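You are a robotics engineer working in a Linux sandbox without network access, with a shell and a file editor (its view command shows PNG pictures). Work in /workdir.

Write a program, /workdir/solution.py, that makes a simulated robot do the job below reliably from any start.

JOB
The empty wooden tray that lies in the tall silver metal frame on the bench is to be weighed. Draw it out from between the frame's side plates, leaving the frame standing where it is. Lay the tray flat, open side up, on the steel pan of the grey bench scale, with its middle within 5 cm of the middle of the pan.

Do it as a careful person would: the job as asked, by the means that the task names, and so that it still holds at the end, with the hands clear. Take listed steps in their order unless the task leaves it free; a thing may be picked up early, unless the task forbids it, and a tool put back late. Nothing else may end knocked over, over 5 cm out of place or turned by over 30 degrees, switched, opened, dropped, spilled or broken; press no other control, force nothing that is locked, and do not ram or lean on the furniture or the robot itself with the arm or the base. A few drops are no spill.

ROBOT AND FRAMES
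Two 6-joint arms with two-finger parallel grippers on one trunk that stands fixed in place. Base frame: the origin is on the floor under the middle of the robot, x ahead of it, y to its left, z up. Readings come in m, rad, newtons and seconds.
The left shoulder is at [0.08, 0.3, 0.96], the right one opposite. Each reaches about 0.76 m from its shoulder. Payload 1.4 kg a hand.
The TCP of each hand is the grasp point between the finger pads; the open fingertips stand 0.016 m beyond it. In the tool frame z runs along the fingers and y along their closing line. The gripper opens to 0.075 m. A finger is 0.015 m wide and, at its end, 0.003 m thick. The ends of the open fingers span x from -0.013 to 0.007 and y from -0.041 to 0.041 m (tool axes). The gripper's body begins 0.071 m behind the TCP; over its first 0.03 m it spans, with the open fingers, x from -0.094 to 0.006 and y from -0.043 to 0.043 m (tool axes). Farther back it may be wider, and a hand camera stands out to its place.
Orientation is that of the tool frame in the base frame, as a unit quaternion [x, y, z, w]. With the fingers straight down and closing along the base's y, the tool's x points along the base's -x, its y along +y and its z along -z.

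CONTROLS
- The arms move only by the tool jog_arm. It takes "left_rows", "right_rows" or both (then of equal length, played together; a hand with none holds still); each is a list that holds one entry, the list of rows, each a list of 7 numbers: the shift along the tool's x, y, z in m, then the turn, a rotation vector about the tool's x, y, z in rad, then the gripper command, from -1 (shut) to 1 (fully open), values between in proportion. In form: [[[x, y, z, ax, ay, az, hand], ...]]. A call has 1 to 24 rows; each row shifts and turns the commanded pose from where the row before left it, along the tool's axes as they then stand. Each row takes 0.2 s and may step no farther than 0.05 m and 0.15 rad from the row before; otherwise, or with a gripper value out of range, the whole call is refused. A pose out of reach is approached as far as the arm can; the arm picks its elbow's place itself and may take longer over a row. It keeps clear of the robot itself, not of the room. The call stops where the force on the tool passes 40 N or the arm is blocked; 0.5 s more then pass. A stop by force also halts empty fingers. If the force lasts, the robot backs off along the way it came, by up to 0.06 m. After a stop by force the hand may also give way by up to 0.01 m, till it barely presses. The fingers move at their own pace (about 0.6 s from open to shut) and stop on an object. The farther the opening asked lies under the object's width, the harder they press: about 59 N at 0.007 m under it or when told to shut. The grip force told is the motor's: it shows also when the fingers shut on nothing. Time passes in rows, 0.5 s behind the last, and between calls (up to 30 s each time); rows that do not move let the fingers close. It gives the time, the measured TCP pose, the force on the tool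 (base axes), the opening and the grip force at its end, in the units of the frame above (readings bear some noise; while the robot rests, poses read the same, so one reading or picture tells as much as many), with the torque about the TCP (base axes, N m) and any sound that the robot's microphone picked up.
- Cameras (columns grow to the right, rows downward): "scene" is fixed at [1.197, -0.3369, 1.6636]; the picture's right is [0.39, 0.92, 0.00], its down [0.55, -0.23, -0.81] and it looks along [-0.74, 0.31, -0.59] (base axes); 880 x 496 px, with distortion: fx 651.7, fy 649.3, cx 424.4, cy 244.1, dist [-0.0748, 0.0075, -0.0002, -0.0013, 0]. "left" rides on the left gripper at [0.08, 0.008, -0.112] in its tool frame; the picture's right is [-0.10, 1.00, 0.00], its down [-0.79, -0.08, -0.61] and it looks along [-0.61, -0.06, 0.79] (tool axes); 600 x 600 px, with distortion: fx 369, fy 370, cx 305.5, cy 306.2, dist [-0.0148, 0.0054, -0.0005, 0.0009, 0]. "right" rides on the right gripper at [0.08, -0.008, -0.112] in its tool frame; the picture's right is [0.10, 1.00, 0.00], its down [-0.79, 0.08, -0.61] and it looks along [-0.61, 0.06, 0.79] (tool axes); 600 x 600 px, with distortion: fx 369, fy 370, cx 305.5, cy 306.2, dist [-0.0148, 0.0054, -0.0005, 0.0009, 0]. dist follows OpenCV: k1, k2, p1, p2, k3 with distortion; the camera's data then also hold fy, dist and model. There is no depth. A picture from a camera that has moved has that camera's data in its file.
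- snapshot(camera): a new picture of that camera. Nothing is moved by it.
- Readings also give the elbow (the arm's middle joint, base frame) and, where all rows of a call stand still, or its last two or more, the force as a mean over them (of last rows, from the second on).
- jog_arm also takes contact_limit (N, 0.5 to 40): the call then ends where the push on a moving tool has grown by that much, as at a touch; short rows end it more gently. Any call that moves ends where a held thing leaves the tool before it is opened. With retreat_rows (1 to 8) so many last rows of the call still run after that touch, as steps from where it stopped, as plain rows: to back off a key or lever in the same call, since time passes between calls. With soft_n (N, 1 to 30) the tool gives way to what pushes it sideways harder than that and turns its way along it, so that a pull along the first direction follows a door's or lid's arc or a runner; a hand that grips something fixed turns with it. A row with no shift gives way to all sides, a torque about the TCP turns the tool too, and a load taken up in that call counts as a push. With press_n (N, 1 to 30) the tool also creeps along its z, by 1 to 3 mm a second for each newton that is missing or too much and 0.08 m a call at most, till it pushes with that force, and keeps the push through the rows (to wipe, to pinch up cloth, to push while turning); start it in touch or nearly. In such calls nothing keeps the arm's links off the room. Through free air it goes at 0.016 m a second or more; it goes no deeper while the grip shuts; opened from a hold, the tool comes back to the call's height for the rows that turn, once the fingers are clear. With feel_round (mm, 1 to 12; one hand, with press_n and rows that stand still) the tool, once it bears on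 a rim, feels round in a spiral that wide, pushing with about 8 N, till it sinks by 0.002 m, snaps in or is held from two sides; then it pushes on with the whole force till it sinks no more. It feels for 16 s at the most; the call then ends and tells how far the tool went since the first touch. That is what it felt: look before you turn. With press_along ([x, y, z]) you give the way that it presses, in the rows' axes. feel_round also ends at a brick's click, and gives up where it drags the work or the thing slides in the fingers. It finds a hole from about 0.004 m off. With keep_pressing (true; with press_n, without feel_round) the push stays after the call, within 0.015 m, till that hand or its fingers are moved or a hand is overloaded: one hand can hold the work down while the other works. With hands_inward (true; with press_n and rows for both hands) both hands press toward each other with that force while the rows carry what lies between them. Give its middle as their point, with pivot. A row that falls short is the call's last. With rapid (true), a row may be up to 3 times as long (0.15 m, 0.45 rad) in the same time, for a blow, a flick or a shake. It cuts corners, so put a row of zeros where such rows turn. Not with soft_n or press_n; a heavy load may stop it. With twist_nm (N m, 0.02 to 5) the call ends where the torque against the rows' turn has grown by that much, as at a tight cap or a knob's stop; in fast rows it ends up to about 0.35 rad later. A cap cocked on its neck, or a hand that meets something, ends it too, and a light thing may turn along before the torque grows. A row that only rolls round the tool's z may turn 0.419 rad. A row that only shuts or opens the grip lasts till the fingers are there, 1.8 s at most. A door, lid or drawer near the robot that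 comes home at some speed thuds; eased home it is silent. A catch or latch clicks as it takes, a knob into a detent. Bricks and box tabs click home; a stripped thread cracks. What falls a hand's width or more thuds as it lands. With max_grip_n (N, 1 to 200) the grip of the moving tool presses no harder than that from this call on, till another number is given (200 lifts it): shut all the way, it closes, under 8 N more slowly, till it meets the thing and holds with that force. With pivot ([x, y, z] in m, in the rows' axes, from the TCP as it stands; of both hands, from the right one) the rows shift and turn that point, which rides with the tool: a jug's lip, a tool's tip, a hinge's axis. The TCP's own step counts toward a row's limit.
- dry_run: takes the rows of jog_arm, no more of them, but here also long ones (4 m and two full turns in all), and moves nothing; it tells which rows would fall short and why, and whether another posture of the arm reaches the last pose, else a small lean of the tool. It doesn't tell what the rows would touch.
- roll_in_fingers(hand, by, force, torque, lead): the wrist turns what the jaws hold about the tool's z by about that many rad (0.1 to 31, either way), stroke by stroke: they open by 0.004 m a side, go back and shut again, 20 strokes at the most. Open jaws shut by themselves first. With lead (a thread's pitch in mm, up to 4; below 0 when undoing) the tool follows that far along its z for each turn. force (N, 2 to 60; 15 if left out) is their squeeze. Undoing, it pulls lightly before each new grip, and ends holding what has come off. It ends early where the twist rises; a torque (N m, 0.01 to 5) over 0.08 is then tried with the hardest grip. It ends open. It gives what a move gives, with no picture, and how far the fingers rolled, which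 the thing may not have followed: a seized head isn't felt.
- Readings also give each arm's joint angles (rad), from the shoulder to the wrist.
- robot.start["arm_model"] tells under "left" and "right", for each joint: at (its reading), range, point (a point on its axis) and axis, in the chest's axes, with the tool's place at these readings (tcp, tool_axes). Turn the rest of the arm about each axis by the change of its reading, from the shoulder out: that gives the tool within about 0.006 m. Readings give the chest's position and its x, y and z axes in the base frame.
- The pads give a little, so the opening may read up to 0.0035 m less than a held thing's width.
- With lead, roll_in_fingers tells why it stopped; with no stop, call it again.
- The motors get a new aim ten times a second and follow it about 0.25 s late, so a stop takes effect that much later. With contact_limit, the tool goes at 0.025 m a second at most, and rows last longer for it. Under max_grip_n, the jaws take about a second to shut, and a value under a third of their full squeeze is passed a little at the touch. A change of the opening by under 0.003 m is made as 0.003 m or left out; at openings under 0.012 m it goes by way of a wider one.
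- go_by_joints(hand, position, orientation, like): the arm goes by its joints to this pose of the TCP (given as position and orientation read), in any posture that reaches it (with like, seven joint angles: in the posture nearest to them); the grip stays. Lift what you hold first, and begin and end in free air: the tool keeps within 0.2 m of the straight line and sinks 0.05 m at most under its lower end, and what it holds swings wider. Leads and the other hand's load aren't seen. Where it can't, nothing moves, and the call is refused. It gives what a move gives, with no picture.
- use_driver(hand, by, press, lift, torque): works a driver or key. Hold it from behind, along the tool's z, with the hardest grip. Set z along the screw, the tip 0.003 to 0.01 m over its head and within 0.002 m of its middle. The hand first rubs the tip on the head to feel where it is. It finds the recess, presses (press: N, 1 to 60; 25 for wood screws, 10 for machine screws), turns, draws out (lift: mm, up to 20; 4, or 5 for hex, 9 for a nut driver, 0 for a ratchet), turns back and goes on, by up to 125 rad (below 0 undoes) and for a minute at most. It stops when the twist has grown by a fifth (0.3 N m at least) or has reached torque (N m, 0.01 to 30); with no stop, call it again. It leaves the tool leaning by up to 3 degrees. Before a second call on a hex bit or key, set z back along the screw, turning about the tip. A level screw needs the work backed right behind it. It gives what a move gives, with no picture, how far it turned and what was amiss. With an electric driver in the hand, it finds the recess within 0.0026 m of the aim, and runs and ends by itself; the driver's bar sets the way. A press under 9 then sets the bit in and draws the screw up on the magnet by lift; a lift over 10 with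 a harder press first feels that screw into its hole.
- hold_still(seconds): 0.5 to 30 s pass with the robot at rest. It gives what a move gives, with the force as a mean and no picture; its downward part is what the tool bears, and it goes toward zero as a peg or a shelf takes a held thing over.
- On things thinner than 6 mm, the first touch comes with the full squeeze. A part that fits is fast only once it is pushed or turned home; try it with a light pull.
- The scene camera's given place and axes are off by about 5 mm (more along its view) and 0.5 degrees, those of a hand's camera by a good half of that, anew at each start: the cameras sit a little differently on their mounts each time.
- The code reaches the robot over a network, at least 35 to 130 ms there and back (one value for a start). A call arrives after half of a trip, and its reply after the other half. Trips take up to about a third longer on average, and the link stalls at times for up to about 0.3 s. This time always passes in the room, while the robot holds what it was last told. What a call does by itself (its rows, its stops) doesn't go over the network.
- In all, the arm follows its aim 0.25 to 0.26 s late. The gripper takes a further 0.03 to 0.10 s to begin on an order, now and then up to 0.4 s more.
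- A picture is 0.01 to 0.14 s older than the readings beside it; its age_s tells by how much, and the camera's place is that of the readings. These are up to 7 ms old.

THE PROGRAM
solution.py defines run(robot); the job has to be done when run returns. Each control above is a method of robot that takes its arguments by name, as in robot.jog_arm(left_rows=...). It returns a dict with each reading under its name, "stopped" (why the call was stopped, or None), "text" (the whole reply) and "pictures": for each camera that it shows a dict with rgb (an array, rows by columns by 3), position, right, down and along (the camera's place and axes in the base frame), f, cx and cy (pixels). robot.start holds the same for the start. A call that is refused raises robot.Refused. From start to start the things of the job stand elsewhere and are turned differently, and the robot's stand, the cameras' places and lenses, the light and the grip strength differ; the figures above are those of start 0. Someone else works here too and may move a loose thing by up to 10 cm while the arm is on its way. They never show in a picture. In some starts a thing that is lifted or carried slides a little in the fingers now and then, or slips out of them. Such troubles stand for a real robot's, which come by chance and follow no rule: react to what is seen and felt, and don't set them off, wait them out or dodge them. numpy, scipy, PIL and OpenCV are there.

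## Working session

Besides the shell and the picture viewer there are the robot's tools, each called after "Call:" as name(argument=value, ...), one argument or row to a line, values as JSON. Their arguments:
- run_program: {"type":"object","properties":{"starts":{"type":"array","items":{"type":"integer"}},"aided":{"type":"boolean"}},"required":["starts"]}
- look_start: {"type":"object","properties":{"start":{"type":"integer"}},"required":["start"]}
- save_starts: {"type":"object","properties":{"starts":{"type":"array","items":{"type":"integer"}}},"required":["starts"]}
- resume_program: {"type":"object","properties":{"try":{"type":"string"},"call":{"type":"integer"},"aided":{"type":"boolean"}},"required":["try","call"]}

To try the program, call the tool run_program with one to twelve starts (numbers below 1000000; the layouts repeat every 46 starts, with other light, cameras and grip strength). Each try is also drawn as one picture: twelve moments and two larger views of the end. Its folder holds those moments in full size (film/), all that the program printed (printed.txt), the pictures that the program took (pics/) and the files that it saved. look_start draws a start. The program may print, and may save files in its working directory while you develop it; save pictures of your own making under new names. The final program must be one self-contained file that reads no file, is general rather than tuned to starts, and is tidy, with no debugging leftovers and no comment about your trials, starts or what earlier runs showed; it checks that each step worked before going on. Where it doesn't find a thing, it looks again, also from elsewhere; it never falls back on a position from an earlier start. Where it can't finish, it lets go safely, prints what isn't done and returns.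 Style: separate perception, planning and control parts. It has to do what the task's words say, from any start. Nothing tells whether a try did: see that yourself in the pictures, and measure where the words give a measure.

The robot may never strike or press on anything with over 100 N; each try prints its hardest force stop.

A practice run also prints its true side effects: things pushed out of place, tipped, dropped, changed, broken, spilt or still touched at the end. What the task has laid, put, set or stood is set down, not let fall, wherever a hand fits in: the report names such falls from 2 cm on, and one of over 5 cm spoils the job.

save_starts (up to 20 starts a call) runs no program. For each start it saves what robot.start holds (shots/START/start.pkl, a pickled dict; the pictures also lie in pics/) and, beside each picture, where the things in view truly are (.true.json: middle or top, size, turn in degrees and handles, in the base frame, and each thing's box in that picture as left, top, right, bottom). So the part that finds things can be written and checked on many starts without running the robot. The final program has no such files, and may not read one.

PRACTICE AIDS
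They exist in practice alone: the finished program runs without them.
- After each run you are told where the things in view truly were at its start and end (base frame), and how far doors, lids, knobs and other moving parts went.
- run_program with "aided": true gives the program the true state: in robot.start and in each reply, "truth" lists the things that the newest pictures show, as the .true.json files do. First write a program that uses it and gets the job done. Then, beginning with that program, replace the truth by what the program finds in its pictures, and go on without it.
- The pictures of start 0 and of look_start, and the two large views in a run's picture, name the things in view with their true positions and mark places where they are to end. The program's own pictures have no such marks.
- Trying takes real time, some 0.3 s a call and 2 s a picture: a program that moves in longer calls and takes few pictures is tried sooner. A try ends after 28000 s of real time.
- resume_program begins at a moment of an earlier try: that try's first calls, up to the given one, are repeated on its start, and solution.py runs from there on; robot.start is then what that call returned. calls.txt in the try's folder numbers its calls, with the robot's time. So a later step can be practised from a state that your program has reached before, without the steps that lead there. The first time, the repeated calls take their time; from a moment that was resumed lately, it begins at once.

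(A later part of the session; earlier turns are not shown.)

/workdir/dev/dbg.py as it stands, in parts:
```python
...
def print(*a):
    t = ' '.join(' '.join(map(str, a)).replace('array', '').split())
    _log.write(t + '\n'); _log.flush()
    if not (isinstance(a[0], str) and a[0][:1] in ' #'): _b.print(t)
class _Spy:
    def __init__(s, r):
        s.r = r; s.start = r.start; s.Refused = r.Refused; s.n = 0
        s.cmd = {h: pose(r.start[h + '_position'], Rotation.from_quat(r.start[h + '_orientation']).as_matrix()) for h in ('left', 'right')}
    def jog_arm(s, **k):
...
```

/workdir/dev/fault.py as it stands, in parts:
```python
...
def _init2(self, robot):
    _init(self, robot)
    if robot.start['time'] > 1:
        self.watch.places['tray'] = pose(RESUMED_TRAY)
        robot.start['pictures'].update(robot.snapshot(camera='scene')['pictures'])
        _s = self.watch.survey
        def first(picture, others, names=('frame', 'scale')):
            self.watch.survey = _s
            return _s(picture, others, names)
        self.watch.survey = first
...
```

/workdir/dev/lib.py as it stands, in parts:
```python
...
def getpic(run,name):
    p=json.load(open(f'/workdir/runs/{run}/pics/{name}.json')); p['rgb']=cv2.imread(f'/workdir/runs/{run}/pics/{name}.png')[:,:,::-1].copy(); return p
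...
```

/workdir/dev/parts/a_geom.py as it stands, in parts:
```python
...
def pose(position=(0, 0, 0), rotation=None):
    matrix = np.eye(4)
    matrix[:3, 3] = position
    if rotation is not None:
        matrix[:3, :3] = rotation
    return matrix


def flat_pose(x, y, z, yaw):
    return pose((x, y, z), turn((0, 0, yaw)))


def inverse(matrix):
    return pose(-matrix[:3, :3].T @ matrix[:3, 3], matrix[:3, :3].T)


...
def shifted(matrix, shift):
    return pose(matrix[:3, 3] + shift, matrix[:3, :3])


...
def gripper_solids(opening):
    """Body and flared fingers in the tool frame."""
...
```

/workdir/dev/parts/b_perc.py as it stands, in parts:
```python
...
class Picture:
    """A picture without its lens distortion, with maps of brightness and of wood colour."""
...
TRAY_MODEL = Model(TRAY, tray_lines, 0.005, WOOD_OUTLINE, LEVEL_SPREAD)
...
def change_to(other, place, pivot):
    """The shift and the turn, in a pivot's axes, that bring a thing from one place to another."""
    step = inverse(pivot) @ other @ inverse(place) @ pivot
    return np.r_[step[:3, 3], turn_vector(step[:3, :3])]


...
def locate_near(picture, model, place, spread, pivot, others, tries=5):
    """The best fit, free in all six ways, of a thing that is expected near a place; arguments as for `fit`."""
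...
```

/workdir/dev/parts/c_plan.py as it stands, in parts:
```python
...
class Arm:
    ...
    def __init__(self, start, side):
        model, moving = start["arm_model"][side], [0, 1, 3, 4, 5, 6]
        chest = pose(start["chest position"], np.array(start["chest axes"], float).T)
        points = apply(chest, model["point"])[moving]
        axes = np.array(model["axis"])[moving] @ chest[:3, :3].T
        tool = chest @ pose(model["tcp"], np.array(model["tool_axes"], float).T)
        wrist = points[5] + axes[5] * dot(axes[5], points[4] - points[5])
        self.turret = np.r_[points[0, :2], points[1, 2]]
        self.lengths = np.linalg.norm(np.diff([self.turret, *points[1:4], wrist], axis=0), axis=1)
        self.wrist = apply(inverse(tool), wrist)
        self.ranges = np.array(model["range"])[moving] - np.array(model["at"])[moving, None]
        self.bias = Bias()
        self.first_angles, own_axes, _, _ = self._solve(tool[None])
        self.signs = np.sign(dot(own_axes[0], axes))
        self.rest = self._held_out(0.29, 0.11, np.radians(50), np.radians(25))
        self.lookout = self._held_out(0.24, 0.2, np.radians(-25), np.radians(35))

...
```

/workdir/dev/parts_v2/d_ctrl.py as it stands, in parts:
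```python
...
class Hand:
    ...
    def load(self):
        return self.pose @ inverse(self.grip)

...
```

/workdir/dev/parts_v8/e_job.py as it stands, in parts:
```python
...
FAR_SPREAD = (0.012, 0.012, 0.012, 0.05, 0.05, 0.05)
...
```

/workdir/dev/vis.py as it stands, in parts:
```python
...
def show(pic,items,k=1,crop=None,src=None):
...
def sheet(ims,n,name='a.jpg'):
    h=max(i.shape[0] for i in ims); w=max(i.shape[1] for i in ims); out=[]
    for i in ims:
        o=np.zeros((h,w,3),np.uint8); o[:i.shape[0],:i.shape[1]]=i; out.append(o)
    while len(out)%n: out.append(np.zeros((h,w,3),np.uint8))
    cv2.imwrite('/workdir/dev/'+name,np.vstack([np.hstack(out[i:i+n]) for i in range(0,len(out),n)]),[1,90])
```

```bash
cd /workdir/runs/063_start950; cut -c1-250 dbg.txt | grep -v "moved by\|tray fit"; ls pics | grep png | tr '\n' ' '
```

```text
#1 snap scene tray [0.241, -0.233, 0.886] -91.0 8
#2 t=99.7 r5 [ 0.155 -0.166 0.98 0.017 0.851] C[-1 1 1 0 0 0] F [ 2 -3 -3] o 0.034 0
route 0.034
#3 t=102.4 r4 [ 0.224 -0.249 1.022 -0.139 0.434] C[3 1 2 0 0 1] F [-2 0 -5] o 0.034 0
#4 t=103.8 r4 [ 0.234 -0.328 1.075 -0.385 0.728] C[ 1 0 4 0 -1 0] F [0 2 0] o 0.034 0
#5 t=105.4 r5 [ 0.236 -0.472 1.041 -0.814 0.725] C[ 1 -1 1 0 0 0] F [1 0 3] o 0.034 0
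#6 t=106.8 r3 [ 0.246 -0.522 1.069 -0.875 0.44 ] C[ 1 -1 2 0 0 0] F [0 1 0] o 0.034 0
#7 snap scene tray [0.24, -0.233, 0.886] -91.0 8
tray from pan [-0.297 -0.327 -0.1 ]
option 6.38 2.99 0.003 [('right', ([ 0. , 0.07, 0.01, -0. , 0.91]))] [-0.008 0. 0.013] 0.89
option 8.29 2.5 0.002 [('left', ([-0.12, 0.02, 0.01, -1.57, 0.86]))] [-0.008 0. 0.013] 0.02
option 8.32 2.34 0.001 [('left', ([-0.12, 0.05, 0.01, -1.57, 0.91]))] [-0.008 0. 0.013] 0.02
plan [('right', ([ 0. , 0.07 , 0.01 , -0. , 0.908]))]
route 0.012
#8 t=138.6 r6 [ 0.24 -0.363 1.062 -0.557 0.74 ] C[ 0 0 -2 0 0 0] F [2 2 4] o 0.034 0
#9 t=140.5 r6 [ 0.2 -0.234 0.994 -0.313 0.457] C[-2 0 -4 0 0 0] F [ 1 -1 2] o 0.034 0
#10 t=141.9 r4 [ 0.128 -0.167 0.957 -0.026 0.354] C[-1 0 -2 0 0 0] F [1 1 3] o 0.034 0
#11 t=143.1 r3 [ 0.09 -0.163 0.955 0.019 0.647] C[1 0 1 0 0 0] F [ 2 -1 0] o 0.034 0
#12 snap scene tray [0.24, -0.233, 0.886] -90.0 8
#13 snap right tray [0.24, -0.233, 0.886] -90.0 8
sight 0.72 149 [ 0.256 -0.233 0.898] [-2.5 -0.5 0.4] [29.2 -3. 13.2]
#14 t=154.7 r8 [ 0.237 -0.16 0.938 0.026 1.047] C[ 0 -2 0 -1 0 0] F [-2 2 1] o 0.034 0
#15 snap right tray [0.24, -0.233, 0.886] -90.0 8
sight 0.82 96 [ 0.224 -0.239 0.881] [-0.4 1.2 -1.7] [-2.3 -8.3 -4.1]
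#16 t=157.2 r5 [ 0.254 -0.172 0.902 -0.009 1.042] C[ 0 1 -3 0 0 0] F [-2 3 2] o 0.034 0
#17 t=158.0 r1 [ 0.254 -0.17 0.897 -0.009 1.026] C[ 0 2 -1 0 0 0] F [-1 -1 0] o 0.034 0
#18 snap right tray [0.24, -0.233, 0.886] -90.0 8
sight 0.97 104 [ 0.227 -0.232 0.884] [-0. -0.1 -0.2] [-0.1 -1.2 -0.8]
#19 t=160.4 r4 [ 0.253 -0.168 0.896 -0.004 1.021] C[ 1 1 -1 0 0 0] F [-2 0 -1] o 0.0036 58
#20 t=161.8 r4 [ 0.251 -0.17 0.923 -0.002 0.933] C[ 4 2 8 0 -1 0] F [ 1 -1 -5] o 0.0036 58
#21 t=162.8 r2 [ 0.254 -0.168 0.933 -0.008 0.897] C[ 4 2 7 0 -1 0] F [-1 -4 -6] o 0.0036 58
landing [0.479 0.076 0.998] 0.72 0.002
#22 t=166.5 r2 [ 0.267 -0.16 0.934 0.09 0.873] C[ 5 3 8 1 -2 0] F [-2 0 -2] o 0.0036 57
load [ 0.246 -0.222 0.923] [-0.9 0.6 6.5] aim [ 0.248 -0.221 0.922]
#23 t=167.9 r4 [ 0.245 -0.142 0.989 0.242 0.88 ] C[ 2 2 10 0 -2 0] F [ 2 -2 -6] o 0.0036 58
load [ 0.235 -0.201 0.977] [ 0.3 -0.1 15.2] aim [ 0.234 -0.201 0.98 ]
#24 snap scene tray [0.247, -0.209, 0.98] -76.0 0
sight 0.9 175 [ 0.238 -0.205 0.976] [ 1.4 1.9 -0.9] [ 2.5 -3.7 -1.5]
#25 t=173.1 r6 [ 0.199 -0.062 1.052 0.511 0.871] C[ 1 3 8 0 -2 0] F [ 2 -4 -7] o 0.0036 57
load [ 0.207 -0.113 1.04 ] [-0. -0.4 30.6] aim [ 0.208 -0.112 1.038]
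#26 snap scene tray [0.217, -0.124, 1.041] -61.0 1
sight 0.95 158 [ 0.21 -0.118 1.037] [-0.3 4. -0.5] [ 2.8 -5.5 -3.3]
#27 t=181.5 r24 [0.383 0.076 1.053 0.648 0.852] C[ 5 3 11 1 -2 0] F [-4 -5 -7] o 0.0036 58
#28 t=183.5 r7 [0.436 0.117 1.055 0.696 0.843] C[ 6 3 10 1 -2 0] F [2 2 0] o 0.0036 58
load [0.455 0.073 1.044] [-0.3 0.8 41.2] aim [0.46 0.073 1.038]
#29 snap scene tray [0.469, 0.06, 1.047] -50.0 2
sight 0.95 162 [0.46 0.064 1.042] [-1.2 1.1 -0.8] [ 5.2 -9.2 -1.3]
#30 t=187.5 r4 [0.462 0.119 1.029 0.694 0.847] C[ 6 4 11 1 -3 0] F [-1 0 -1] o 0.0036 58
#31 snap scene tray [0.494, 0.061, 1.02] -50.0 2
#32 t=188.6 r2 [0.463 0.121 1.023 0.694 0.852] C[ 5 3 10 1 -2 0] F [1 2 1] o 0.0036 58
#33 t=189.6 r2 [0.463 0.121 1.011 0.693 0.845] C[ 5 3 14 2 -3 0] F [2 4 2] o 0.0036 58
#34 t=190.8 r3 [0.466 0.124 1.008 0.692 0.866] C[ 2 0 10 1 -2 0] F [4 4 1] o 0.0036 58
#35 t=192.0 r3 [0.467 0.125 1.007 0.694 0.873] C[ 1 -1 5 0 -2 0] F [5 7 4] o 0.0036 57
#36 t=193.0 r2 [0.467 0.125 1.007 0.695 0.891] C[ 1 -1 -2 0 -1 0] F [5 7 5] o 0.0036 58
borne [ 0. 5.6 17.3 20.2 21.6 22.1]
#37 t=194.0 r2 [0.469 0.127 1.007 0.695 0.887] C[ 4 3 9 0 -2 0] F [-9 -9 -6] o 0.0036 59
#38 snap scene tray [0.502, 0.068, 0.999] -50.0 0
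#39 t=196.1 r4 [0.468 0.127 1.007 0.695 0.887] C[ 5 3 9 0 -2 0] F [0 1 0] o 0.0336 0
#40 t=197.7 r5 [0.461 0.117 1.049 0.699 0.9 ] C[-3 -2 11 0 -1 0] F [-1 -1 -3] o 0.0336 0
#41 t=198.5 r1 [0.457 0.112 1.059 0.693 0.907] C[-4 -2 4 0 0 0] F [4 4 2] o 0.0336 0
route 0.04
#42 t=201.8 r7 [ 0.33 -0.051 1.093 0.087 1.057] C[-3 -1 0 0 0 0] F [ 1 0 -1] o 0.0336 0
#43 t=203.4 r5 [ 0.316 -0.185 1.096 -0.063 0.927] C[-3 -2 -4 0 0 0] F [1 4 3] o 0.0336 0
#44 t=204.8 r4 [ 0.278 -0.3 1.09 -0.24 1.001] C[3 0 0 0 0 0] F [0 3 4] o 0.0336 0
#45 t=207.1 r8 [ 0.251 -0.521 1.069 -0.859 0.439] C[-1 -2 1 0 0 0] F [-2 5 -6] o 0.0336 0
#46 snap scene tray [0.502, 0.068, 0.998] -50.0 0
tray from pan [-0.025 -0.032 0.013]
option 1.99 0.11 0.035 [('left', ([-0.12, 0. , 0.01, -1.57, 0.66]))] [-0.008 -0. 0.013] 0.01
option 2.0 0.11 0.035 [('left', ([-0.12, 0.03, 0.01, -1.57, 0.66]))] [-0.008 -0. 0.013] 0.01
option 2.04 0.11 0.035 [('left', ([-0.12, 0.05, 0.01, -1.57, 0.66]))] [-0.008 -0. 0.013] 0.01
plan [('left', ([-0.122, 0. , 0.011, -1.571, 0.663]))]
route 0.053
#47 t=238.2 l4 [0.27 0.412 1.077 0.449 0.507] C[-1 -2 -2 0 0 -1] F [0 4 3] o 0.0336 0
#48 t=239.6 l4 [ 0.288 0.293 1.078 -0.007 0.547] C[ 0 0 -1 0 0 0] F [2 0 2] o 0.0336 0
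#49 t=241.0 l4 [ 0.312 0.183 1.081 -0.421 0.597] C[ 1 -3 2 0 -1 -1] F [-2 2 -2] o 0.0336 0
#50 t=242.7 l5 [ 0.333 0.066 1.091 -0.866 0.667] C[ 2 -4 1 0 0 -1] F [0 1 0] o 0.0336 0
#51 snap scene tray [0.502, 0.068, 0.998] -50.0 0
#52 snap left tray [0.502, 0.068, 0.998] -50.0 0
sight 0.88 156 [0.513 0.038 0.988] [-6.3 -2.2 0.1] [ 22.3 -33.4 -10.4]
#53 t=252.8 l7 [ 0.408 -0.021 1.027 -0.874 0.77 ] C[ 1 -4 1 -1 0 -1] F [-2 2 0] o 0.0336 0
#54 snap left tray [0.533, 0.108, 0.998] -50.0 0
sight 0.38 40 [0.493 0.069 1.008] [-0.6 -1.4 -0.1] [ 2.4 -2.2 9.9]
Setback: the tray is no longer in front of the fingers.
route 0.012
#55 t=256.2 l4 [ 0.39 0.04 1.106 -0.571 0.789] C[0 2 6 0 0 1] F [-4 1 -6] o 0.0336 0
#56 t=257.8 l5 [ 0.363 0.177 1.075 -0.14 0.633] C[-3 3 0 0 0 1] F [ 2 -1 2] o 0.0336 0
#57 t=259.6 l6 [0.301 0.338 1.069 0.196 0.723] C[1 1 0 0 0 0] F [ 3 -1 3] o 0.0336 0
#58 t=261.6 l7 [0.248 0.521 1.069 0.86 0.449] C[0 1 0 0 0 1] F [ 0 -3 -3] o 0.0336 0
#59 snap scene tray [0.533, 0.108, 0.998] -50.0 0
tray from pan [0.006 0.008 0.013]
#60 snap scene tray [0.533, 0.108, 0.998] -50.0 0
Done: the tray lies on the pan.
044_scene.png 052_scene.png 058_scene.png 059_right.png 062_right.png 065_right.png 072_scene.png 074_scene.png 078_scene.png 080_scene.png 087_scene.png 096_scene.png 102_scene.png 103_left.png 105_left.png 111_scene.png 112_scene.png 
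```

```bash
cd /workdir/dev; cat vis.py; cat > t29.py <<'E'
from vis import *
def cam_pose(p): return pose(p['position'],Rotation.from_matrix(np.array([p['right'],p['down'],p['along']],float).T).as_matrix())
def mount(s,side):
    st=L.load(s); t=pose(st[side+'_position'],Rotation.from_quat(st[side+'_orientation']).as_matrix()); return inverse(t)@cam_pose(st['pictures'][side])
out=[]
for run,name,s,tray in (('060_start955','129_left',35,flat_pose(.715,.09,.9985,np.radians(41))),('063_start950','103_left',30,flat_pose(.491,.071,.9985,np.radians(40)))):
    d=L.getpic(run,name); tool=cam_pose(d)@inverse(mount(s,'left')); pic=Picture(d)
    fixed=[(gripper_solids(0.0335),tool,0.002)]; piv=pose(tool[:3,3],pic.pose[:3,:3])
    f=locate_near(pic,TRAY_MODEL,tray,FAR_SPREAD,piv,lambda _:fixed)
    print(f.share,f.evidence,change_to(f.place,tray,piv),(f.place-tray)[:3,3])
    out.append(show(pic,[(TRAY_MODEL,f.place,pic.pose,fixed)],2,(200,0,600,250)))
    for dz in np.arange(-0.03,0.061,0.015):
        pv=pose(pic.pose[:3,3]+dz*pic.pose[:3,2],pic.pose[:3,:3])
        start=shifted(f.place,(dz-0.04)*(f.place[:3,3]-pic.pose[:3,3])/np.linalg.norm(f.place[:3,3]-pic.pose[:3,3]))
        h=locate_near(pic,TRAY_MODEL,start,(.01,.01,.001,.05,.05,.05),pose(start[:3,3],pic.pose[:3,:3]),lambda _:fixed)
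        print('  ',round(dz,3),round(h.share,2),round(h.evidence),change_to(h.place,tray,piv),(h.place-tray)[:3,3])
        if abs(dz)<1e-6: out.append(show(pic,[(TRAY_MODEL,h.place,pic.pose,fixed)],2,(200,0,600,250)))
sheet(out,2)
E
python t29.py; ls -t *.jpg /tmp/*.jpg /tmp/*.png | head -3
```

```text
import sys; sys.path.insert(0,'/workdir/dev')
import glob,time
import lib as L
exec(''.join(open(f).read() for f in sorted(glob.glob('/workdir/dev/parts/*.py'))))
np.set_printoptions(precision=4,suppress=True,linewidth=170)
def show(pic,items,k=1,crop=None,src=None):
    im=np.clip(pic.rgb[:,:,::-1]*1.1,0,255).astype(np.uint8) if src is None else cv2.cvtColor((src*255).clip(0,255).astype(np.uint8),cv2.COLOR_GRAY2BGR)
    o=np.zeros(2)
    if crop is not None: im=im[crop[1]:crop[3],crop[0]:crop[2]]; o=np.array(crop[:2])
    im=cv2.resize(im,None,fx=k,fy=k,interpolation=cv2.INTER_CUBIC)
    for model,place,cam,others in items:
        m=model.marks(place,cam,others); px,n=m.in_picture(pic,inverse(cam)@place)
        for u,kd in zip(px,m.kinds):
            u=((u+.5-o)*k-.5)
            if np.abs(u).max()<5000: cv2.circle(im,tuple(int(v) for v in np.round(u*16)),16,[(0,255,0),(255,255,0),(0,0,255)][kd],-1,cv2.LINE_AA,4)
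    return im
def sheet(ims,n,name='a.jpg'):
    h=max(i.shape[0] for i in ims); w=max(i.shape[1] for i in ims); out=[]
    for i in ims:
        o=np.zeros((h,w,3),np.uint8); o[:i.shape[0],:i.shape[1]]=i; out.append(o)
    while len(out)%n: out.append(np.zeros((h,w,3),np.uint8))
    cv2.imwrite('/workdir/dev/'+name,np.vstack([np.hstack(out[i:i+n]) for i in range(0,len(out),n)]),[1,90])
0.7970711798743999 181.89401614665985 [-0.0092 -0.0025  0.0176  0.0008  0.0146 -0.0148] [ 0.0026 -0.0181 -0.0046]
   -0.03 0.81 129 [-0.0013  0.0265 -0.0386  0.0674 -0.0184 -0.0274] [-0.0329  0.0309  0.0143]
   -0.015 0.73 120 [-0.0014  0.0327 -0.0167  0.1288 -0.003  -0.0264] [-0.0239  0.0215  0.0154]
   0.0 0.78 134 [ 0.0008  0.0258 -0.0101  0.102  -0.0306 -0.0306] [-0.0167  0.0107  0.0107]
   0.015 0.78 140 [-0.0025  0.0178  0.0015  0.0776 -0.0156 -0.0267] [-0.0095 -0.0001  0.0059]
   0.03 0.79 148 [-0.0062  0.0094  0.0132  0.0516  0.0008 -0.0217] [-0.0025 -0.0111  0.0009]
   0.045 0.79 174 [-0.0102 -0.0046  0.0219 -0.0038  0.0204 -0.0126] [ 0.005  -0.0214 -0.0059]
   0.06 0.71 167 [-0.0119 -0.0077  0.0361  0.001   0.0265 -0.0096] [ 0.0125 -0.0321 -0.0088]
0.8812400177495563 157.73867177839202 [ 0.0002 -0.0083  0.0337 -0.111   0.0028 -0.0357] [ 0.0222 -0.0334 -0.0104]
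   -0.03 0.83 119 [ 0.0023  0.02   -0.0208  0.0173 -0.0113 -0.0422] [-0.0127  0.0119  0.0173]
   -0.015 0.8 116 [ 0.0017  0.014  -0.0091 -0.0097 -0.0068 -0.041 ] [-0.0052  0.0022  0.0113]
   0.0 0.81 123 [ 0.0013  0.008   0.0025 -0.0369 -0.004  -0.0397] [ 0.0023 -0.0075  0.0054]
   0.015 0.91 148 [ 0.0005  0.002   0.0144 -0.0645  0.0016 -0.0385] [ 0.0096 -0.0171 -0.0006]
   0.03 0.77 136 [ 0.0002 -0.0043  0.0261 -0.0926  0.0032 -0.0366] [ 0.0172 -0.0269 -0.0065]
   0.045 0.88 157 [-0.0003 -0.0105  0.0377 -0.1202  0.0061 -0.0354] [ 0.0245 -0.0363 -0.0124]
   0.06 0.71 131 [-0.001  -0.017   0.05   -0.1498  0.0108 -0.033 ] [ 0.0322 -0.0462 -0.0184]
a.jpg
/tmp/v.png
/tmp/v955.pngls: cannot access '/tmp/*.jpg': No such file or directory
```

View /workdir/dev/a.jpg

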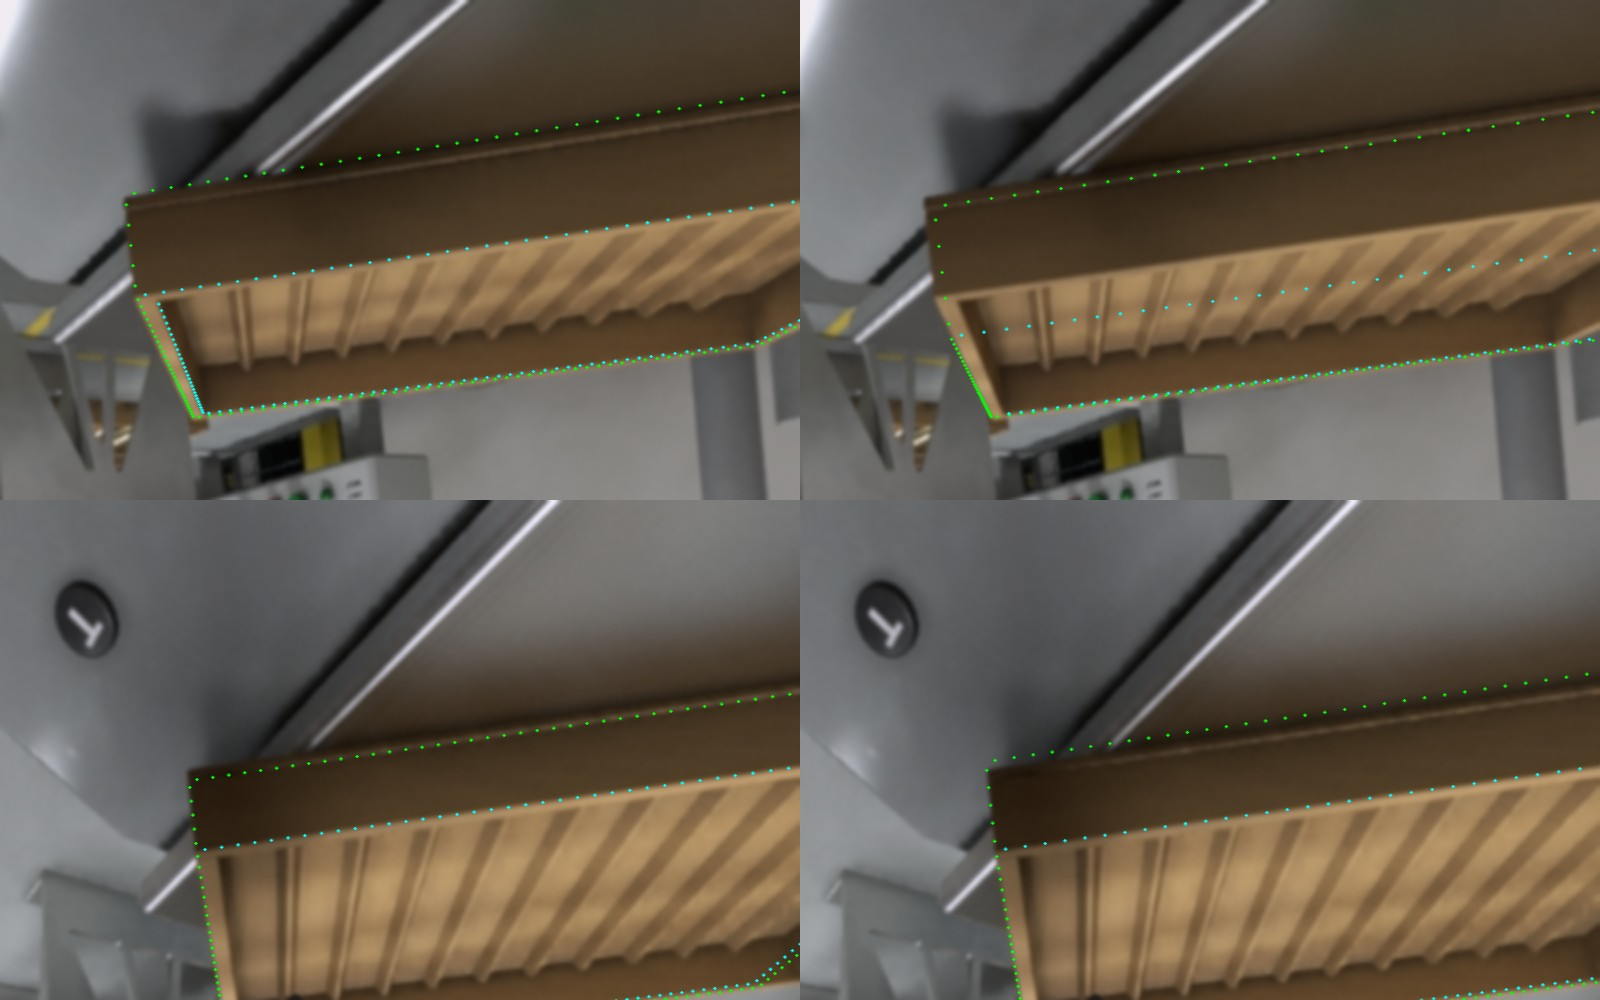

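```bash
cd /workdir/runs/059_start943; ls pics | grep "left.png" | tr '\n' ' '; python - <<'E'
from PIL import Image
import glob,json
fs=sorted(glob.glob('pics/*_left.png'))[1:]
W=Image.new('RGB',(400*4,300*((len(fs)+3)//4)))
for k,f in enumerate(fs):
    W.paste(Image.open(f).crop((100,60,560,405)).rotate(180).resize((400,300)),(400*(k%4),300*(k//4)))
    print(f,[round(v,3) for v in json.load(open(f[:-3]+'json'))['position']])
W.save('/tmp/v.png')
E
sed -n '78,210p' calls.txt | awk '{printf "%s:%s%s ",$1,$2,substr($4,1,1)}'
```

```text
000_left.png 085_left.png 089_left.png 092_left.png 109_left.png 112_left.png 116_left.png 174_left.png 177_left.png 180_left.png 200_left.png 202_left.png 205_left.png pics/085_left.png [0.378, 0.099, 1.09]
pics/089_left.png [0.447, 0.102, 1.045]
pics/092_left.png [0.458, 0.107, 1.007]
pics/109_left.png [0.376, 0.101, 1.091]
pics/112_left.png [0.436, 0.105, 1.046]
pics/116_left.png [0.45, 0.109, 1.007]
pics/174_left.png [0.397, 0.109, 1.091]
pics/177_left.png [0.464, 0.117, 1.045]
pics/180_left.png [0.475, 0.12, 1.007]
pics/200_left.png [0.391, 0.111, 1.091]
pics/202_left.png [0.453, 0.114, 1.046]
pics/205_left.png [0.467, 0.119, 1.009]
78:172.0j 79:172.0s 80:174.2j 81:176.3j 82:177.8j 83:179.4j 84:181.4j 85:183.0j 86:184.7j 87:186.7j 88:186.7s 89:211.2j 90:212.8j 91:214.3j 92:216.0j 93:216.1s 94:222.1s 95:224.1j 96:224.9j 97:224.9s 98:227.0j 99:227.8j 100:227.9s 101:229.9j 102:231.3j 103:232.3j 104:235.2j 105:236.8j 106:238.4j 107:239.2j 108:241.8j 109:243.4j 110:245.2j 111:246.5j 112:246.6s 113:270.9j 114:272.5j 115:274.0j 116:275.6j 117:275.6s 118:281.9s 119:283.9j 120:283.9s 121:285.9j 122:286.7j 123:286.8s 124:288.8j 125:290.3j 126:291.5j 127:294.4j 128:295.2j 129:296.2j 130:297.0j 131:297.0s 132:300.4j 133:301.3j 134:302.3j 135:303.3j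 136:304.2j 137:305.5j 138:306.5j 139:307.4j 140:309.0j 141:310.6j 142:311.3j 143:313.1j 144:314.8j 145:316.6j 146:318.4j 147:318.4s 148:346.9j 149:348.4j 150:350.0j 151:351.5j 152:351.6s 153:360.1s 154:362.3j 155:363.1j 156:363.1s 157:365.3j 158:366.3j 159:366.3s 160:368.5j 161:369.9j 162:370.8j 163:374.1j 164:375.7j 165:377.5j 166:378.2j 167:380.9j 168:382.5j 169:384.1j 170:385.6j 171:385.7s 172:411.5j 173:413.1j 174:414.6j 175:416.3j 176:416.3s 177:424.1s 178:426.2j 179:426.3s 180:428.4j 181:429.2j 182:429.2s 183:431.4j 184:432.7j 185:433.7j 186:436.9j 187:437.7j 188:438.4j 189:439.2j 190:439.2s 191:443.1j 192:444.1j 193:445.1j 194:446.2j 195:447.2j 196:448.4j 197:449.3j 198:450.5j 199:451.6j 200:452.6j 201:454.0j 202:455.7j 203:457.3j 204:458.2j 205:459.8j 206:461.4j 207:462.9j 208:464.5j 209:464.5s 210:484.1s 
```

View /tmp/v.png

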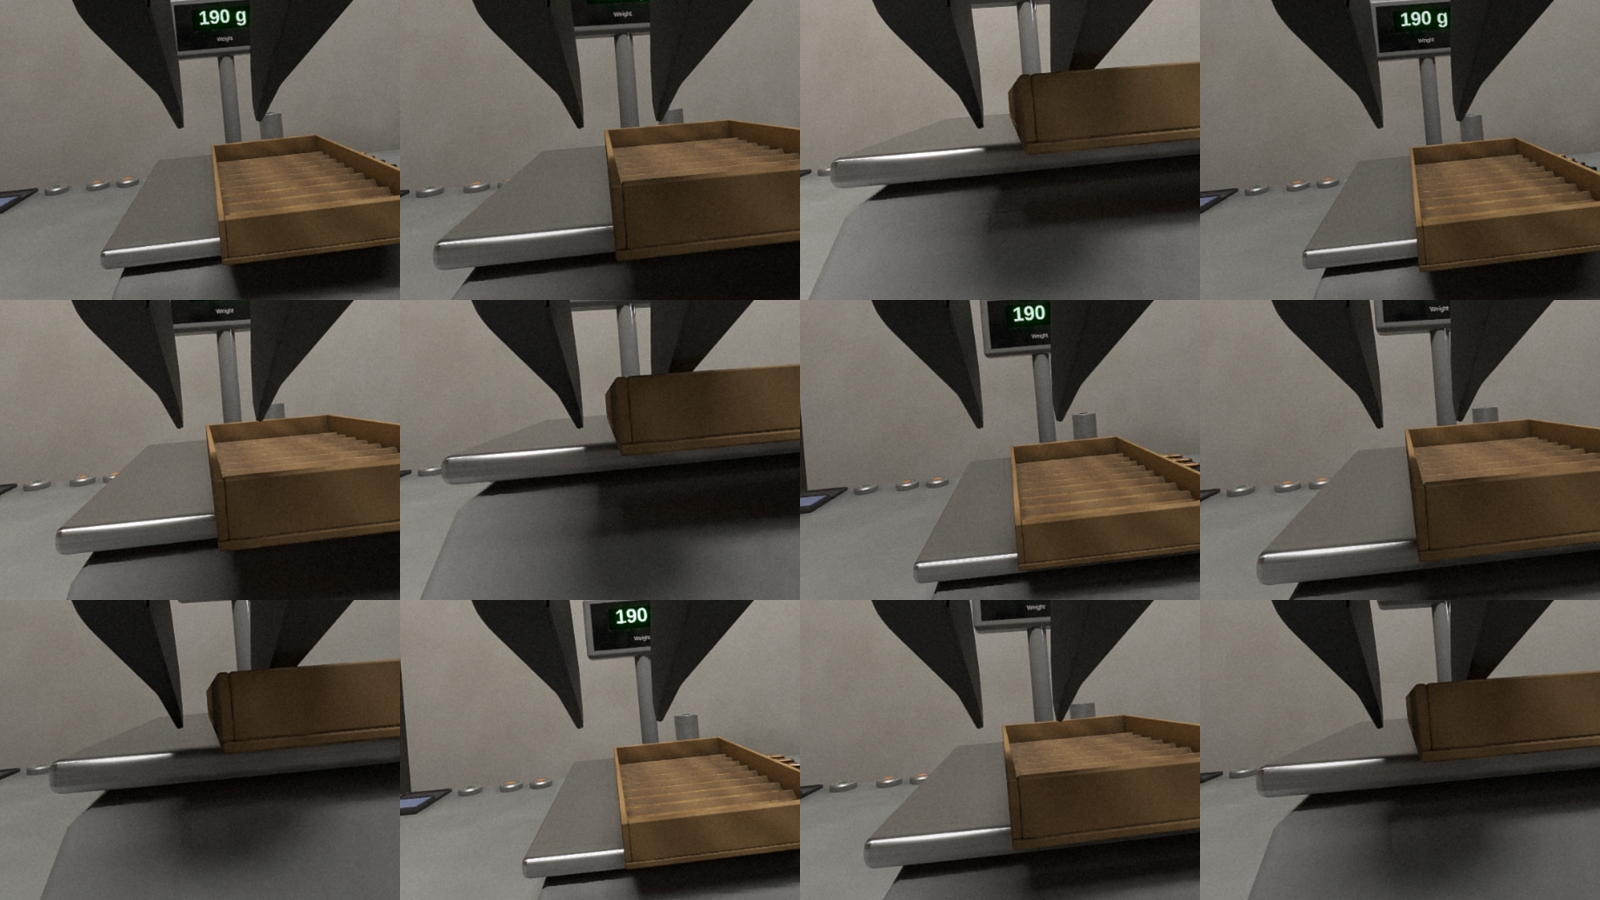

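```bash
cd /workdir/dev && ls && cat mk.sh && wc -l parts/* && cat parts/e_job.py
```

```text
a.jpg
b.jpg
bound.pkl
cal.py
cf.txt
cs.txt
dbg.py
e1.py
e2.py
e3.py
e4.py
expbase.py
fault.py
final_044.py
final_059.py
lg.sh
lib.py
mk.sh
mm.py
mont.py
o1.txt
o2.txt
o3.txt
o4.txt
o5.txt
o6.txt
o7.txt
o8.txt
parts
parts_v1
parts_v2
parts_v3
parts_v4
parts_v5
parts_v6
parts_v7
parts_v8
pf.py
pr.py
reach.py
rp.py
sh2.py
sheet.py
sheet0.jpg
sheet12.jpg
sheet18.jpg
sheet24.jpg
sheet30.jpg
sheet6.jpg
t1.py
t10.py
t11.py
t12.py
t12s.py
t13.py
t14.py
t15.py
t16.py
t17.py
t18.py
t19.py
t2.py
t20.py
t21.py
t22.py
t23.py
t24.py
t25.py
t26.py
t27.py
t28.py
t29.py
t3.py
t4.py
t5.py
t6.py
t7.py
t8.py
t9.py
tab.py
vis.py
x1.py
x2.py
#!/bin/bash
cd /workdir/dev
if [ "$1" = final ]; then cat parts/*.py | grep -v '# DEBUG$' > ../solution.py; else cat parts/*.py fault.py dbg.py > ../solution.py; fi
python3 -m py_compile ../solution.py && wc -l ../solution.py
  191 parts/a_geom.py
  491 parts/b_perc.py
  473 parts/c_plan.py
  190 parts/d_ctrl.py
  332 parts/e_job.py
 1677 total


# ======================================================================================
# The job
# ======================================================================================

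ATTEMPTS = 10
TOLERANCE = 0.05               # of the tray's middle from the pan's, as the job has it
OFF_COURSE = 0.025             # an arm that ends a move this far from its aim was held up
LOWEST_TRAVEL = 0.98
GUIDED = 0.02                  # a tray that reaches this deep into the slot can be pushed back in

# How far the tray may be off its supposed pose: shifts in m, then turns in rad.
FAR_SPREAD = (0.012, 0.012, 0.012, 0.05, 0.05, 0.05)
NEAR_SPREAD = (0.004, 0.004, 0.0015, 0.02, 0.02, 0.02)     # camera's axes; from close by, depth hardly shows
HELD_SPREAD = (0.007, 0.007, 0.007, 0.04, 0.15, 0.04)      # tool's axes; a pinch gives about its closing line


class Job:
    """Look, take the tray, draw it out, carry it, lay it down, and look again till it lies right."""

    def __init__(self, robot):
        self.robot, drive = robot, Drive(robot)
        self.watch, self.planner = Watch(), Planner(robot.start)
        self.hands = {side: Hand(drive, side, arm.bias) for side, arm in self.planner.arms.items()}
        self.load = Load(drive, self.hands)
        self.failed_grips, self.laid = [], False

    # ---- looking ----

    @property
    def layout(self):
        return self.watch.layout._replace(tray=self.load.tray) if self.load.grips else self.watch.layout

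    def picture(self, hand=None):
        """A new picture from a hand's camera, or else from the scene camera."""
        if hand is None:
            return Picture(self.robot.snapshot(camera="scene")["pictures"]["scene"])
        data = self.robot.snapshot(camera=hand.side)["pictures"][hand.side]
        return Picture(data, hand.pose @ inverse(hand.read_pose))

    def own_parts(self):
        """The robot's hands and arms, as things that hide others."""
        hands = [(gripper_solids(hand.opening), hand.pose, 0.008) for hand in self.hands.values()]
        arms = [(self.planner.arms[side].solids(hand.pose), np.eye(4), 0.0) for side, hand in self.hands.items()]
        return hands + arms

    def in_view(self):
        return self.own_parts() + ([([TRAY_BLOCK], self.load.tray, 0.008)] if self.load.grips else [])

    def survey(self):
        """Find all three things; what the scene camera doesn't show is looked for from each hand."""
        missing = self.watch.survey(self.picture(), self.in_view())
        for side, hand in self.hands.items():
            if missing:
                self.travel(hand, self.planner.arms[side].lookout)
                picture = self.watch.righted(self.picture(hand), self.in_view(), missing)
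                missing = self.watch.survey(picture, self.in_view(), missing)
                self.rest(hand)
        if missing:
            raise Setback(f"no camera shows the {' or the '.join(missing)}")

    def align(self, hand, spread):
        """Correct the hand's place by its camera's view of the tray; tells whether that showed."""
        frame, _, tray = self.layout
        attached = [(FRAME, frame, 0.002)] + [(gripper_solids(0.0), other.pose, 0.002) for other in self.load.hands]
        picture = self.picture(hand)
        seen = sight_tray(picture, tray, spread, pose(hand.pose[:3, 3], picture.pose[:3, :3]),
                          [(gripper_solids(hand.opening), hand.pose, 0.002)], attached)
        if seen is not None:
            hand.bias.learn(hand.read_pose, tray @ inverse(seen) @ hand.pose)
        return seen is not None

    def has_slid(self, picture):
        """Whether the held tray shows off its supposed pose, which is then put right."""
        tray = self.load.tray
        seen = sight_tray(picture, tray, HELD_SPREAD, self.load.hands[0].pose,
                          self.own_parts() + self.watch.in_front_of("tray"))
        slid = seen is not None and np.linalg.norm(apply(seen - tray, TRAY_BLOCK.corners), axis=1).max() > MOVED
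        if slid:
            self.load.is_seen_at(seen)
            print("   slid", self.load.hang[:3, 3].round(3), np.degrees(turn_vector(self.load.hang[:3, :3])).round(1))  # DEBUG
        return slid

    # ---- moving an empty hand ----

    @property
    def idle_hands(self):
        return [hand for side, hand in self.hands.items() if side not in self.load.grips]

    def travel(self, hand, goal):
        """Follow a planned route; where the arm is held up, plan anew from there."""
        distance, angle = gap_between(hand.pose, goal)
        if distance < OFF_COURSE and angle < 0.1:
            return
        for _ in range(3):
            tools = {side: other.pose for side, other in self.hands.items()}
            route = self.planner.empty_route(hand.side, tools, goal, self.layout)
            print("   route", round(route.least, 3))  # DEBUG
            for waypoint in route.poses:
                hand.step_to(waypoint, BRISK)
                if gap_between(hand.pose, waypoint)[0] > OFF_COURSE:
                    break
            else:
                return
        raise Setback(f"the {hand.side} arm is held up on its way")

    def rest(self, hand):
        hand.bias.forget()
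        if hand.pose[2, 3] < LOWEST_TRAVEL - 0.04:
            hand.step_to(shifted(hand.pose, (-0.01, 0, LOWEST_TRAVEL - hand.pose[2, 3])), BRISK)
        self.travel(hand, self.planner.arms[hand.side].rest)

    def leave(self, hand):
        """Open one hand and, if it is at the tray, lift it off the wall."""
        self.load.grips.pop(hand.side, None)
        if hand.fingers == SHUT:
            hand.set_fingers(HALF_OPEN)
        tray = self.layout.tray
        if tray is not None and TRAY_BLOCK.distance(apply(inverse(tray), hand.pose[:3, 3])) < 0.018:
            hand.move_to(self.planner.way_clear(hand.side, hand.pose), SLOW)

    def withdraw(self):
        """Take the hands that hold nothing off the tray and back to their rest."""
        for hand in self.idle_hands:
            self.leave(hand)
        for hand in self.idle_hands:
            self.rest(hand)

    # ---- taking hold ----

    def take(self, hand, grip):
        """Bring the fingers over the wall by sight and pinch it."""
        tray = self.layout.tray
        grasp, near = tray @ grip, way_in(tray, grip)[1]
        self.travel(hand, self.planner.viewpoint(hand.side, grip, self.layout))
        if not self.load.grips:
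            picture = self.picture()
            for name in Layout._fields:
                if self.watch.has_moved(name, picture, self.in_view()):
                    raise Setback(f"the {name} has been moved")
        if not self.align(hand, FAR_SPREAD):
            raise Setback("the hand's camera does not show the tray where it was expected")
        hand.move_to(near, CAREFUL)
        if gap_between(hand.pose, near)[0] > OFF_COURSE:
            raise Setback(f"the {hand.side} hand does not get over the tray's wall")
        if not self.align(hand, NEAR_SPREAD):
            raise Setback("the tray is no longer in front of the fingers")
        for _ in range(3):
            hand.move_to(grasp, SLOW)
            self.align(hand, NEAR_SPREAD)
            distance, angle = gap_between(hand.pose, grasp)
            if distance < 0.0045 and angle < 0.03:
                break
        if distance > 0.012:
            raise Setback(f"the {hand.side} hand does not get down on the tray's wall")
        if not hand.pinch():
            raise Setback("the fingers did not close on the tray's wall alone")
        self.load.add(hand, tray)

    def pick_up(self):
        """Take the tray with one hand and, if both are to carry it, draw it far enough for the other."""
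        grips = self.planner.choose(self.layout, self.failed_grips)
        if grips is None:
            raise Setback("neither hand can take the tray and bring it to the pan")
        print("   plan", [(side, stance_of(grip).round(3)) for side, grip in grips.items()])  # DEBUG
        self.failed_grips.append(grips)
        for side, grip in grips.items():
            if self.load.grips:
                self.draw(HALF_OUT)
                self.watch.places["tray"] = drawn(self.watch.layout, HALF_OUT)
            self.take(self.hands[side], grip)

    def regrip(self):
        """Take hold again with the hand that slipped off; if the other can finish alone, one try is enough."""
        (side, grip), = self.load.lost.items()
        if self.planner.landing(self.load.grips, self.layout) is not None:
            self.load.lost = {}
        hand = self.hands[side]
        self.leave(hand)
        self.has_slid(self.picture())
        self.travel(hand, self.planner.viewpoint(side, grip, self.layout))
        self.has_slid(self.picture(hand))
        self.take(hand, grip)

    # ---- moving the tray ----

    def slide_to(self, goal):
        self.load.move_to(shifted(goal, (0, 0, 0.003)), SLOW)
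        if gap_between(self.load.pose, goal)[0] > 0.013:
            raise Setback("the tray sticks in the slot")

    def draw(self, depth):
        """Pull the tray along the slot till it reaches no deeper than this, making sure that the frame stays."""
        start, goal = self.load.pose, drawn(self.watch.layout, depth)
        length = depth_in_frame(self.layout) - depth
        if length > 0.005:
            for pulled in np.linspace(min(0.03, length), length, int(length / 0.06) + 2):
                self.load.step_to(blend(start, shifted(goal, (0, 0, 0.003)), pulled / length), SLOW)
                if self.watch.has_moved("frame", self.picture(), self.in_view()):
                    raise Setback("the frame came along with the tray")
            self.slide_to(goal)

    def lift(self):
        """Raise the tray off what it lay on, unless it is up already."""
        height = self.watch.layout.tray[2, 3] + FIRST_LIFT
        if self.load.pose[2, 3] < height - 0.01:
            self.load.move_to(levelled(self.load.pose, height), SLOW)

    def carry_to(self, place):
        """Bring the tray over a place, looking on the way; tells whether it got there with no need to plan anew."""
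        looked_at, idle = self.load.pose, {hand.side: hand.pose for hand in self.idle_hands}
        route, lag = self.planner.laden_route(self.load.grips, idle, looked_at, hovering(place), self.layout), 0.0
        print("   landing", place[:3, 3].round(3), round(yaw_of(place), 2), round(route.least, 3))  # DEBUG
        for waypoint in route.poses:
            last = waypoint is route.poses[-1]
            self.load.step_to(waypoint, SLOW if last else CAREFUL)
            print("   load", self.load.tray[:3, 3].round(3), np.degrees(turn_vector(self.load.tray[:3, :3])).round(1), "aim", waypoint[:3, 3].round(3))  # DEBUG
            reached = self.load.pose
            lag += apply(waypoint - reached, self.load.held_at)
            if np.linalg.norm(lag) > 2 * OFF_COURSE:
                self.load.step_to(shifted(reached, np.maximum(-lag, (-np.inf, -np.inf, 0))), SLOW)
                raise Setback("the tray is held up on its way")
            if last or gap_between(reached, looked_at)[0] > 0.06:
                picture, looked_at = self.picture(), reached
                if self.has_slid(picture) and not last:
                    self.load.step_to(levelled(self.load.pose, max(self.load.pose[2, 3], reached[2, 3])), SLOW)
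                    return False
                if self.watch.has_moved("scale", picture, self.in_view()):
                    return False
        return True

    def set_down(self, place):
        """From just over a place, lower the tray till it is borne, and only then let go."""
        self.load.lower_until_borne(self.load.height - place[2, 3] + 0.03)
        if max(hand.pose[2, 3] for hand in self.load.hands) > place[2, 3] + TRAY_HALF[2] + 0.035:
            raise Setback("the tray does not come to lie flat")
        self.watch.places["tray"] = self.load.tray
        self.load.release()
        self.withdraw()

    def lay(self, place):
        """From hovering over a place to lying on it."""
        self.load.step_to(shifted(place, (0, 0, np.clip(self.load.pose[2, 3] - place[2, 3], 0.005, 0.018))), SLOW)
        self.set_down(place)

    def deliver(self):
        """From wherever it is held, bring the tray onto the pan, wherever that is by then."""
        self.draw(WHOLLY_OUT)
        self.lift()
        for _ in range(8):
            landing = self.planner.landing(self.load.grips, self.layout)
            if landing is None:
                raise Setback("the pan is out of reach")
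            place, leaving = landing
            if not self.carry_to(place):
                continue
            if not leaving:
                self.lay(place)
                self.failed_grips, self.laid = [], True
                return
            self.leave(self.hands[leaving[0]])
        raise Setback("the tray does not get over the pan")

    def put_back(self):
        """If the held tray is still in the slot, push it back to where it lay last and let go."""
        if self.load.grips and depth_in_frame(self.layout) > GUIDED:
            self.slide_to(self.watch.layout.tray)
            self.set_down(self.watch.layout.tray)

    def set_aside(self):
        """Leave the held tray on a bare part of the bench."""
        self.draw(WHOLLY_OUT)
        self.lift()
        picture = self.picture()
        bare = [place for place in self.planner.refuges(self.load.grips, self.layout)
                if wood_cover(picture, place, self.in_view(), border=0.02) < 0.02]
        if not bare or not any(self.carry_to(bare[0]) for _ in range(3)):
            raise Setback("there is no safe place to leave the tray, so it is still held")
        self.lay(bare[0])

    # ---- the whole ----

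    def attempt(self):
        """Carry on from whatever state the last attempt left; tells whether nothing remains to be done."""
        if self.load.lost:
            self.regrip()
        else:
            self.withdraw()
            self.put_back()
        if not self.load.grips:
            self.survey()
            print("   tray from pan", apply(inverse(self.layout.scale), self.layout.tray[:3, 3]).round(3))  # DEBUG
            if self.laid and off_centre(self.layout) < WELL_CENTRED:
                return not self.watch.has_moved("tray", self.picture(), self.in_view())
            self.pick_up()
        self.deliver()
        return False

    def wind_up(self):
        """Let go safely and take a last look; gives what is amiss, or None."""
        try:
            self.withdraw()
            self.put_back()
            if self.load.grips:
                self.set_aside()
            self.survey()
        except Setback as setback:
            return f"the tray is not known to lie on the pan ({setback})"
        return None if off_centre(self.layout) < TOLERANCE else "the tray does not lie on the middle of the pan"

    def do(self):
        """Gives None when the tray lies on the pan, else what is amiss."""
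        self.watch.survey(Picture(self.robot.start["pictures"]["scene"]), self.in_view())
        setbacks = collections.Counter()
        for _ in range(ATTEMPTS):
            try:
                if self.attempt():
                    return None
            except Setback as setback:
                print(f"Setback: {setback}.")
                if isinstance(setback, Drop):
                    self.watch.places["tray"], self.laid = setback.place, False
                setbacks[str(setback)] += 1
                if setbacks[str(setback)] > 3:
                    break
        return self.wind_up()


def run(robot):
    amiss = Job(robot).do()
    print("Done: the tray lies on the pan." if amiss is None else f"Not done: {amiss}.")
```

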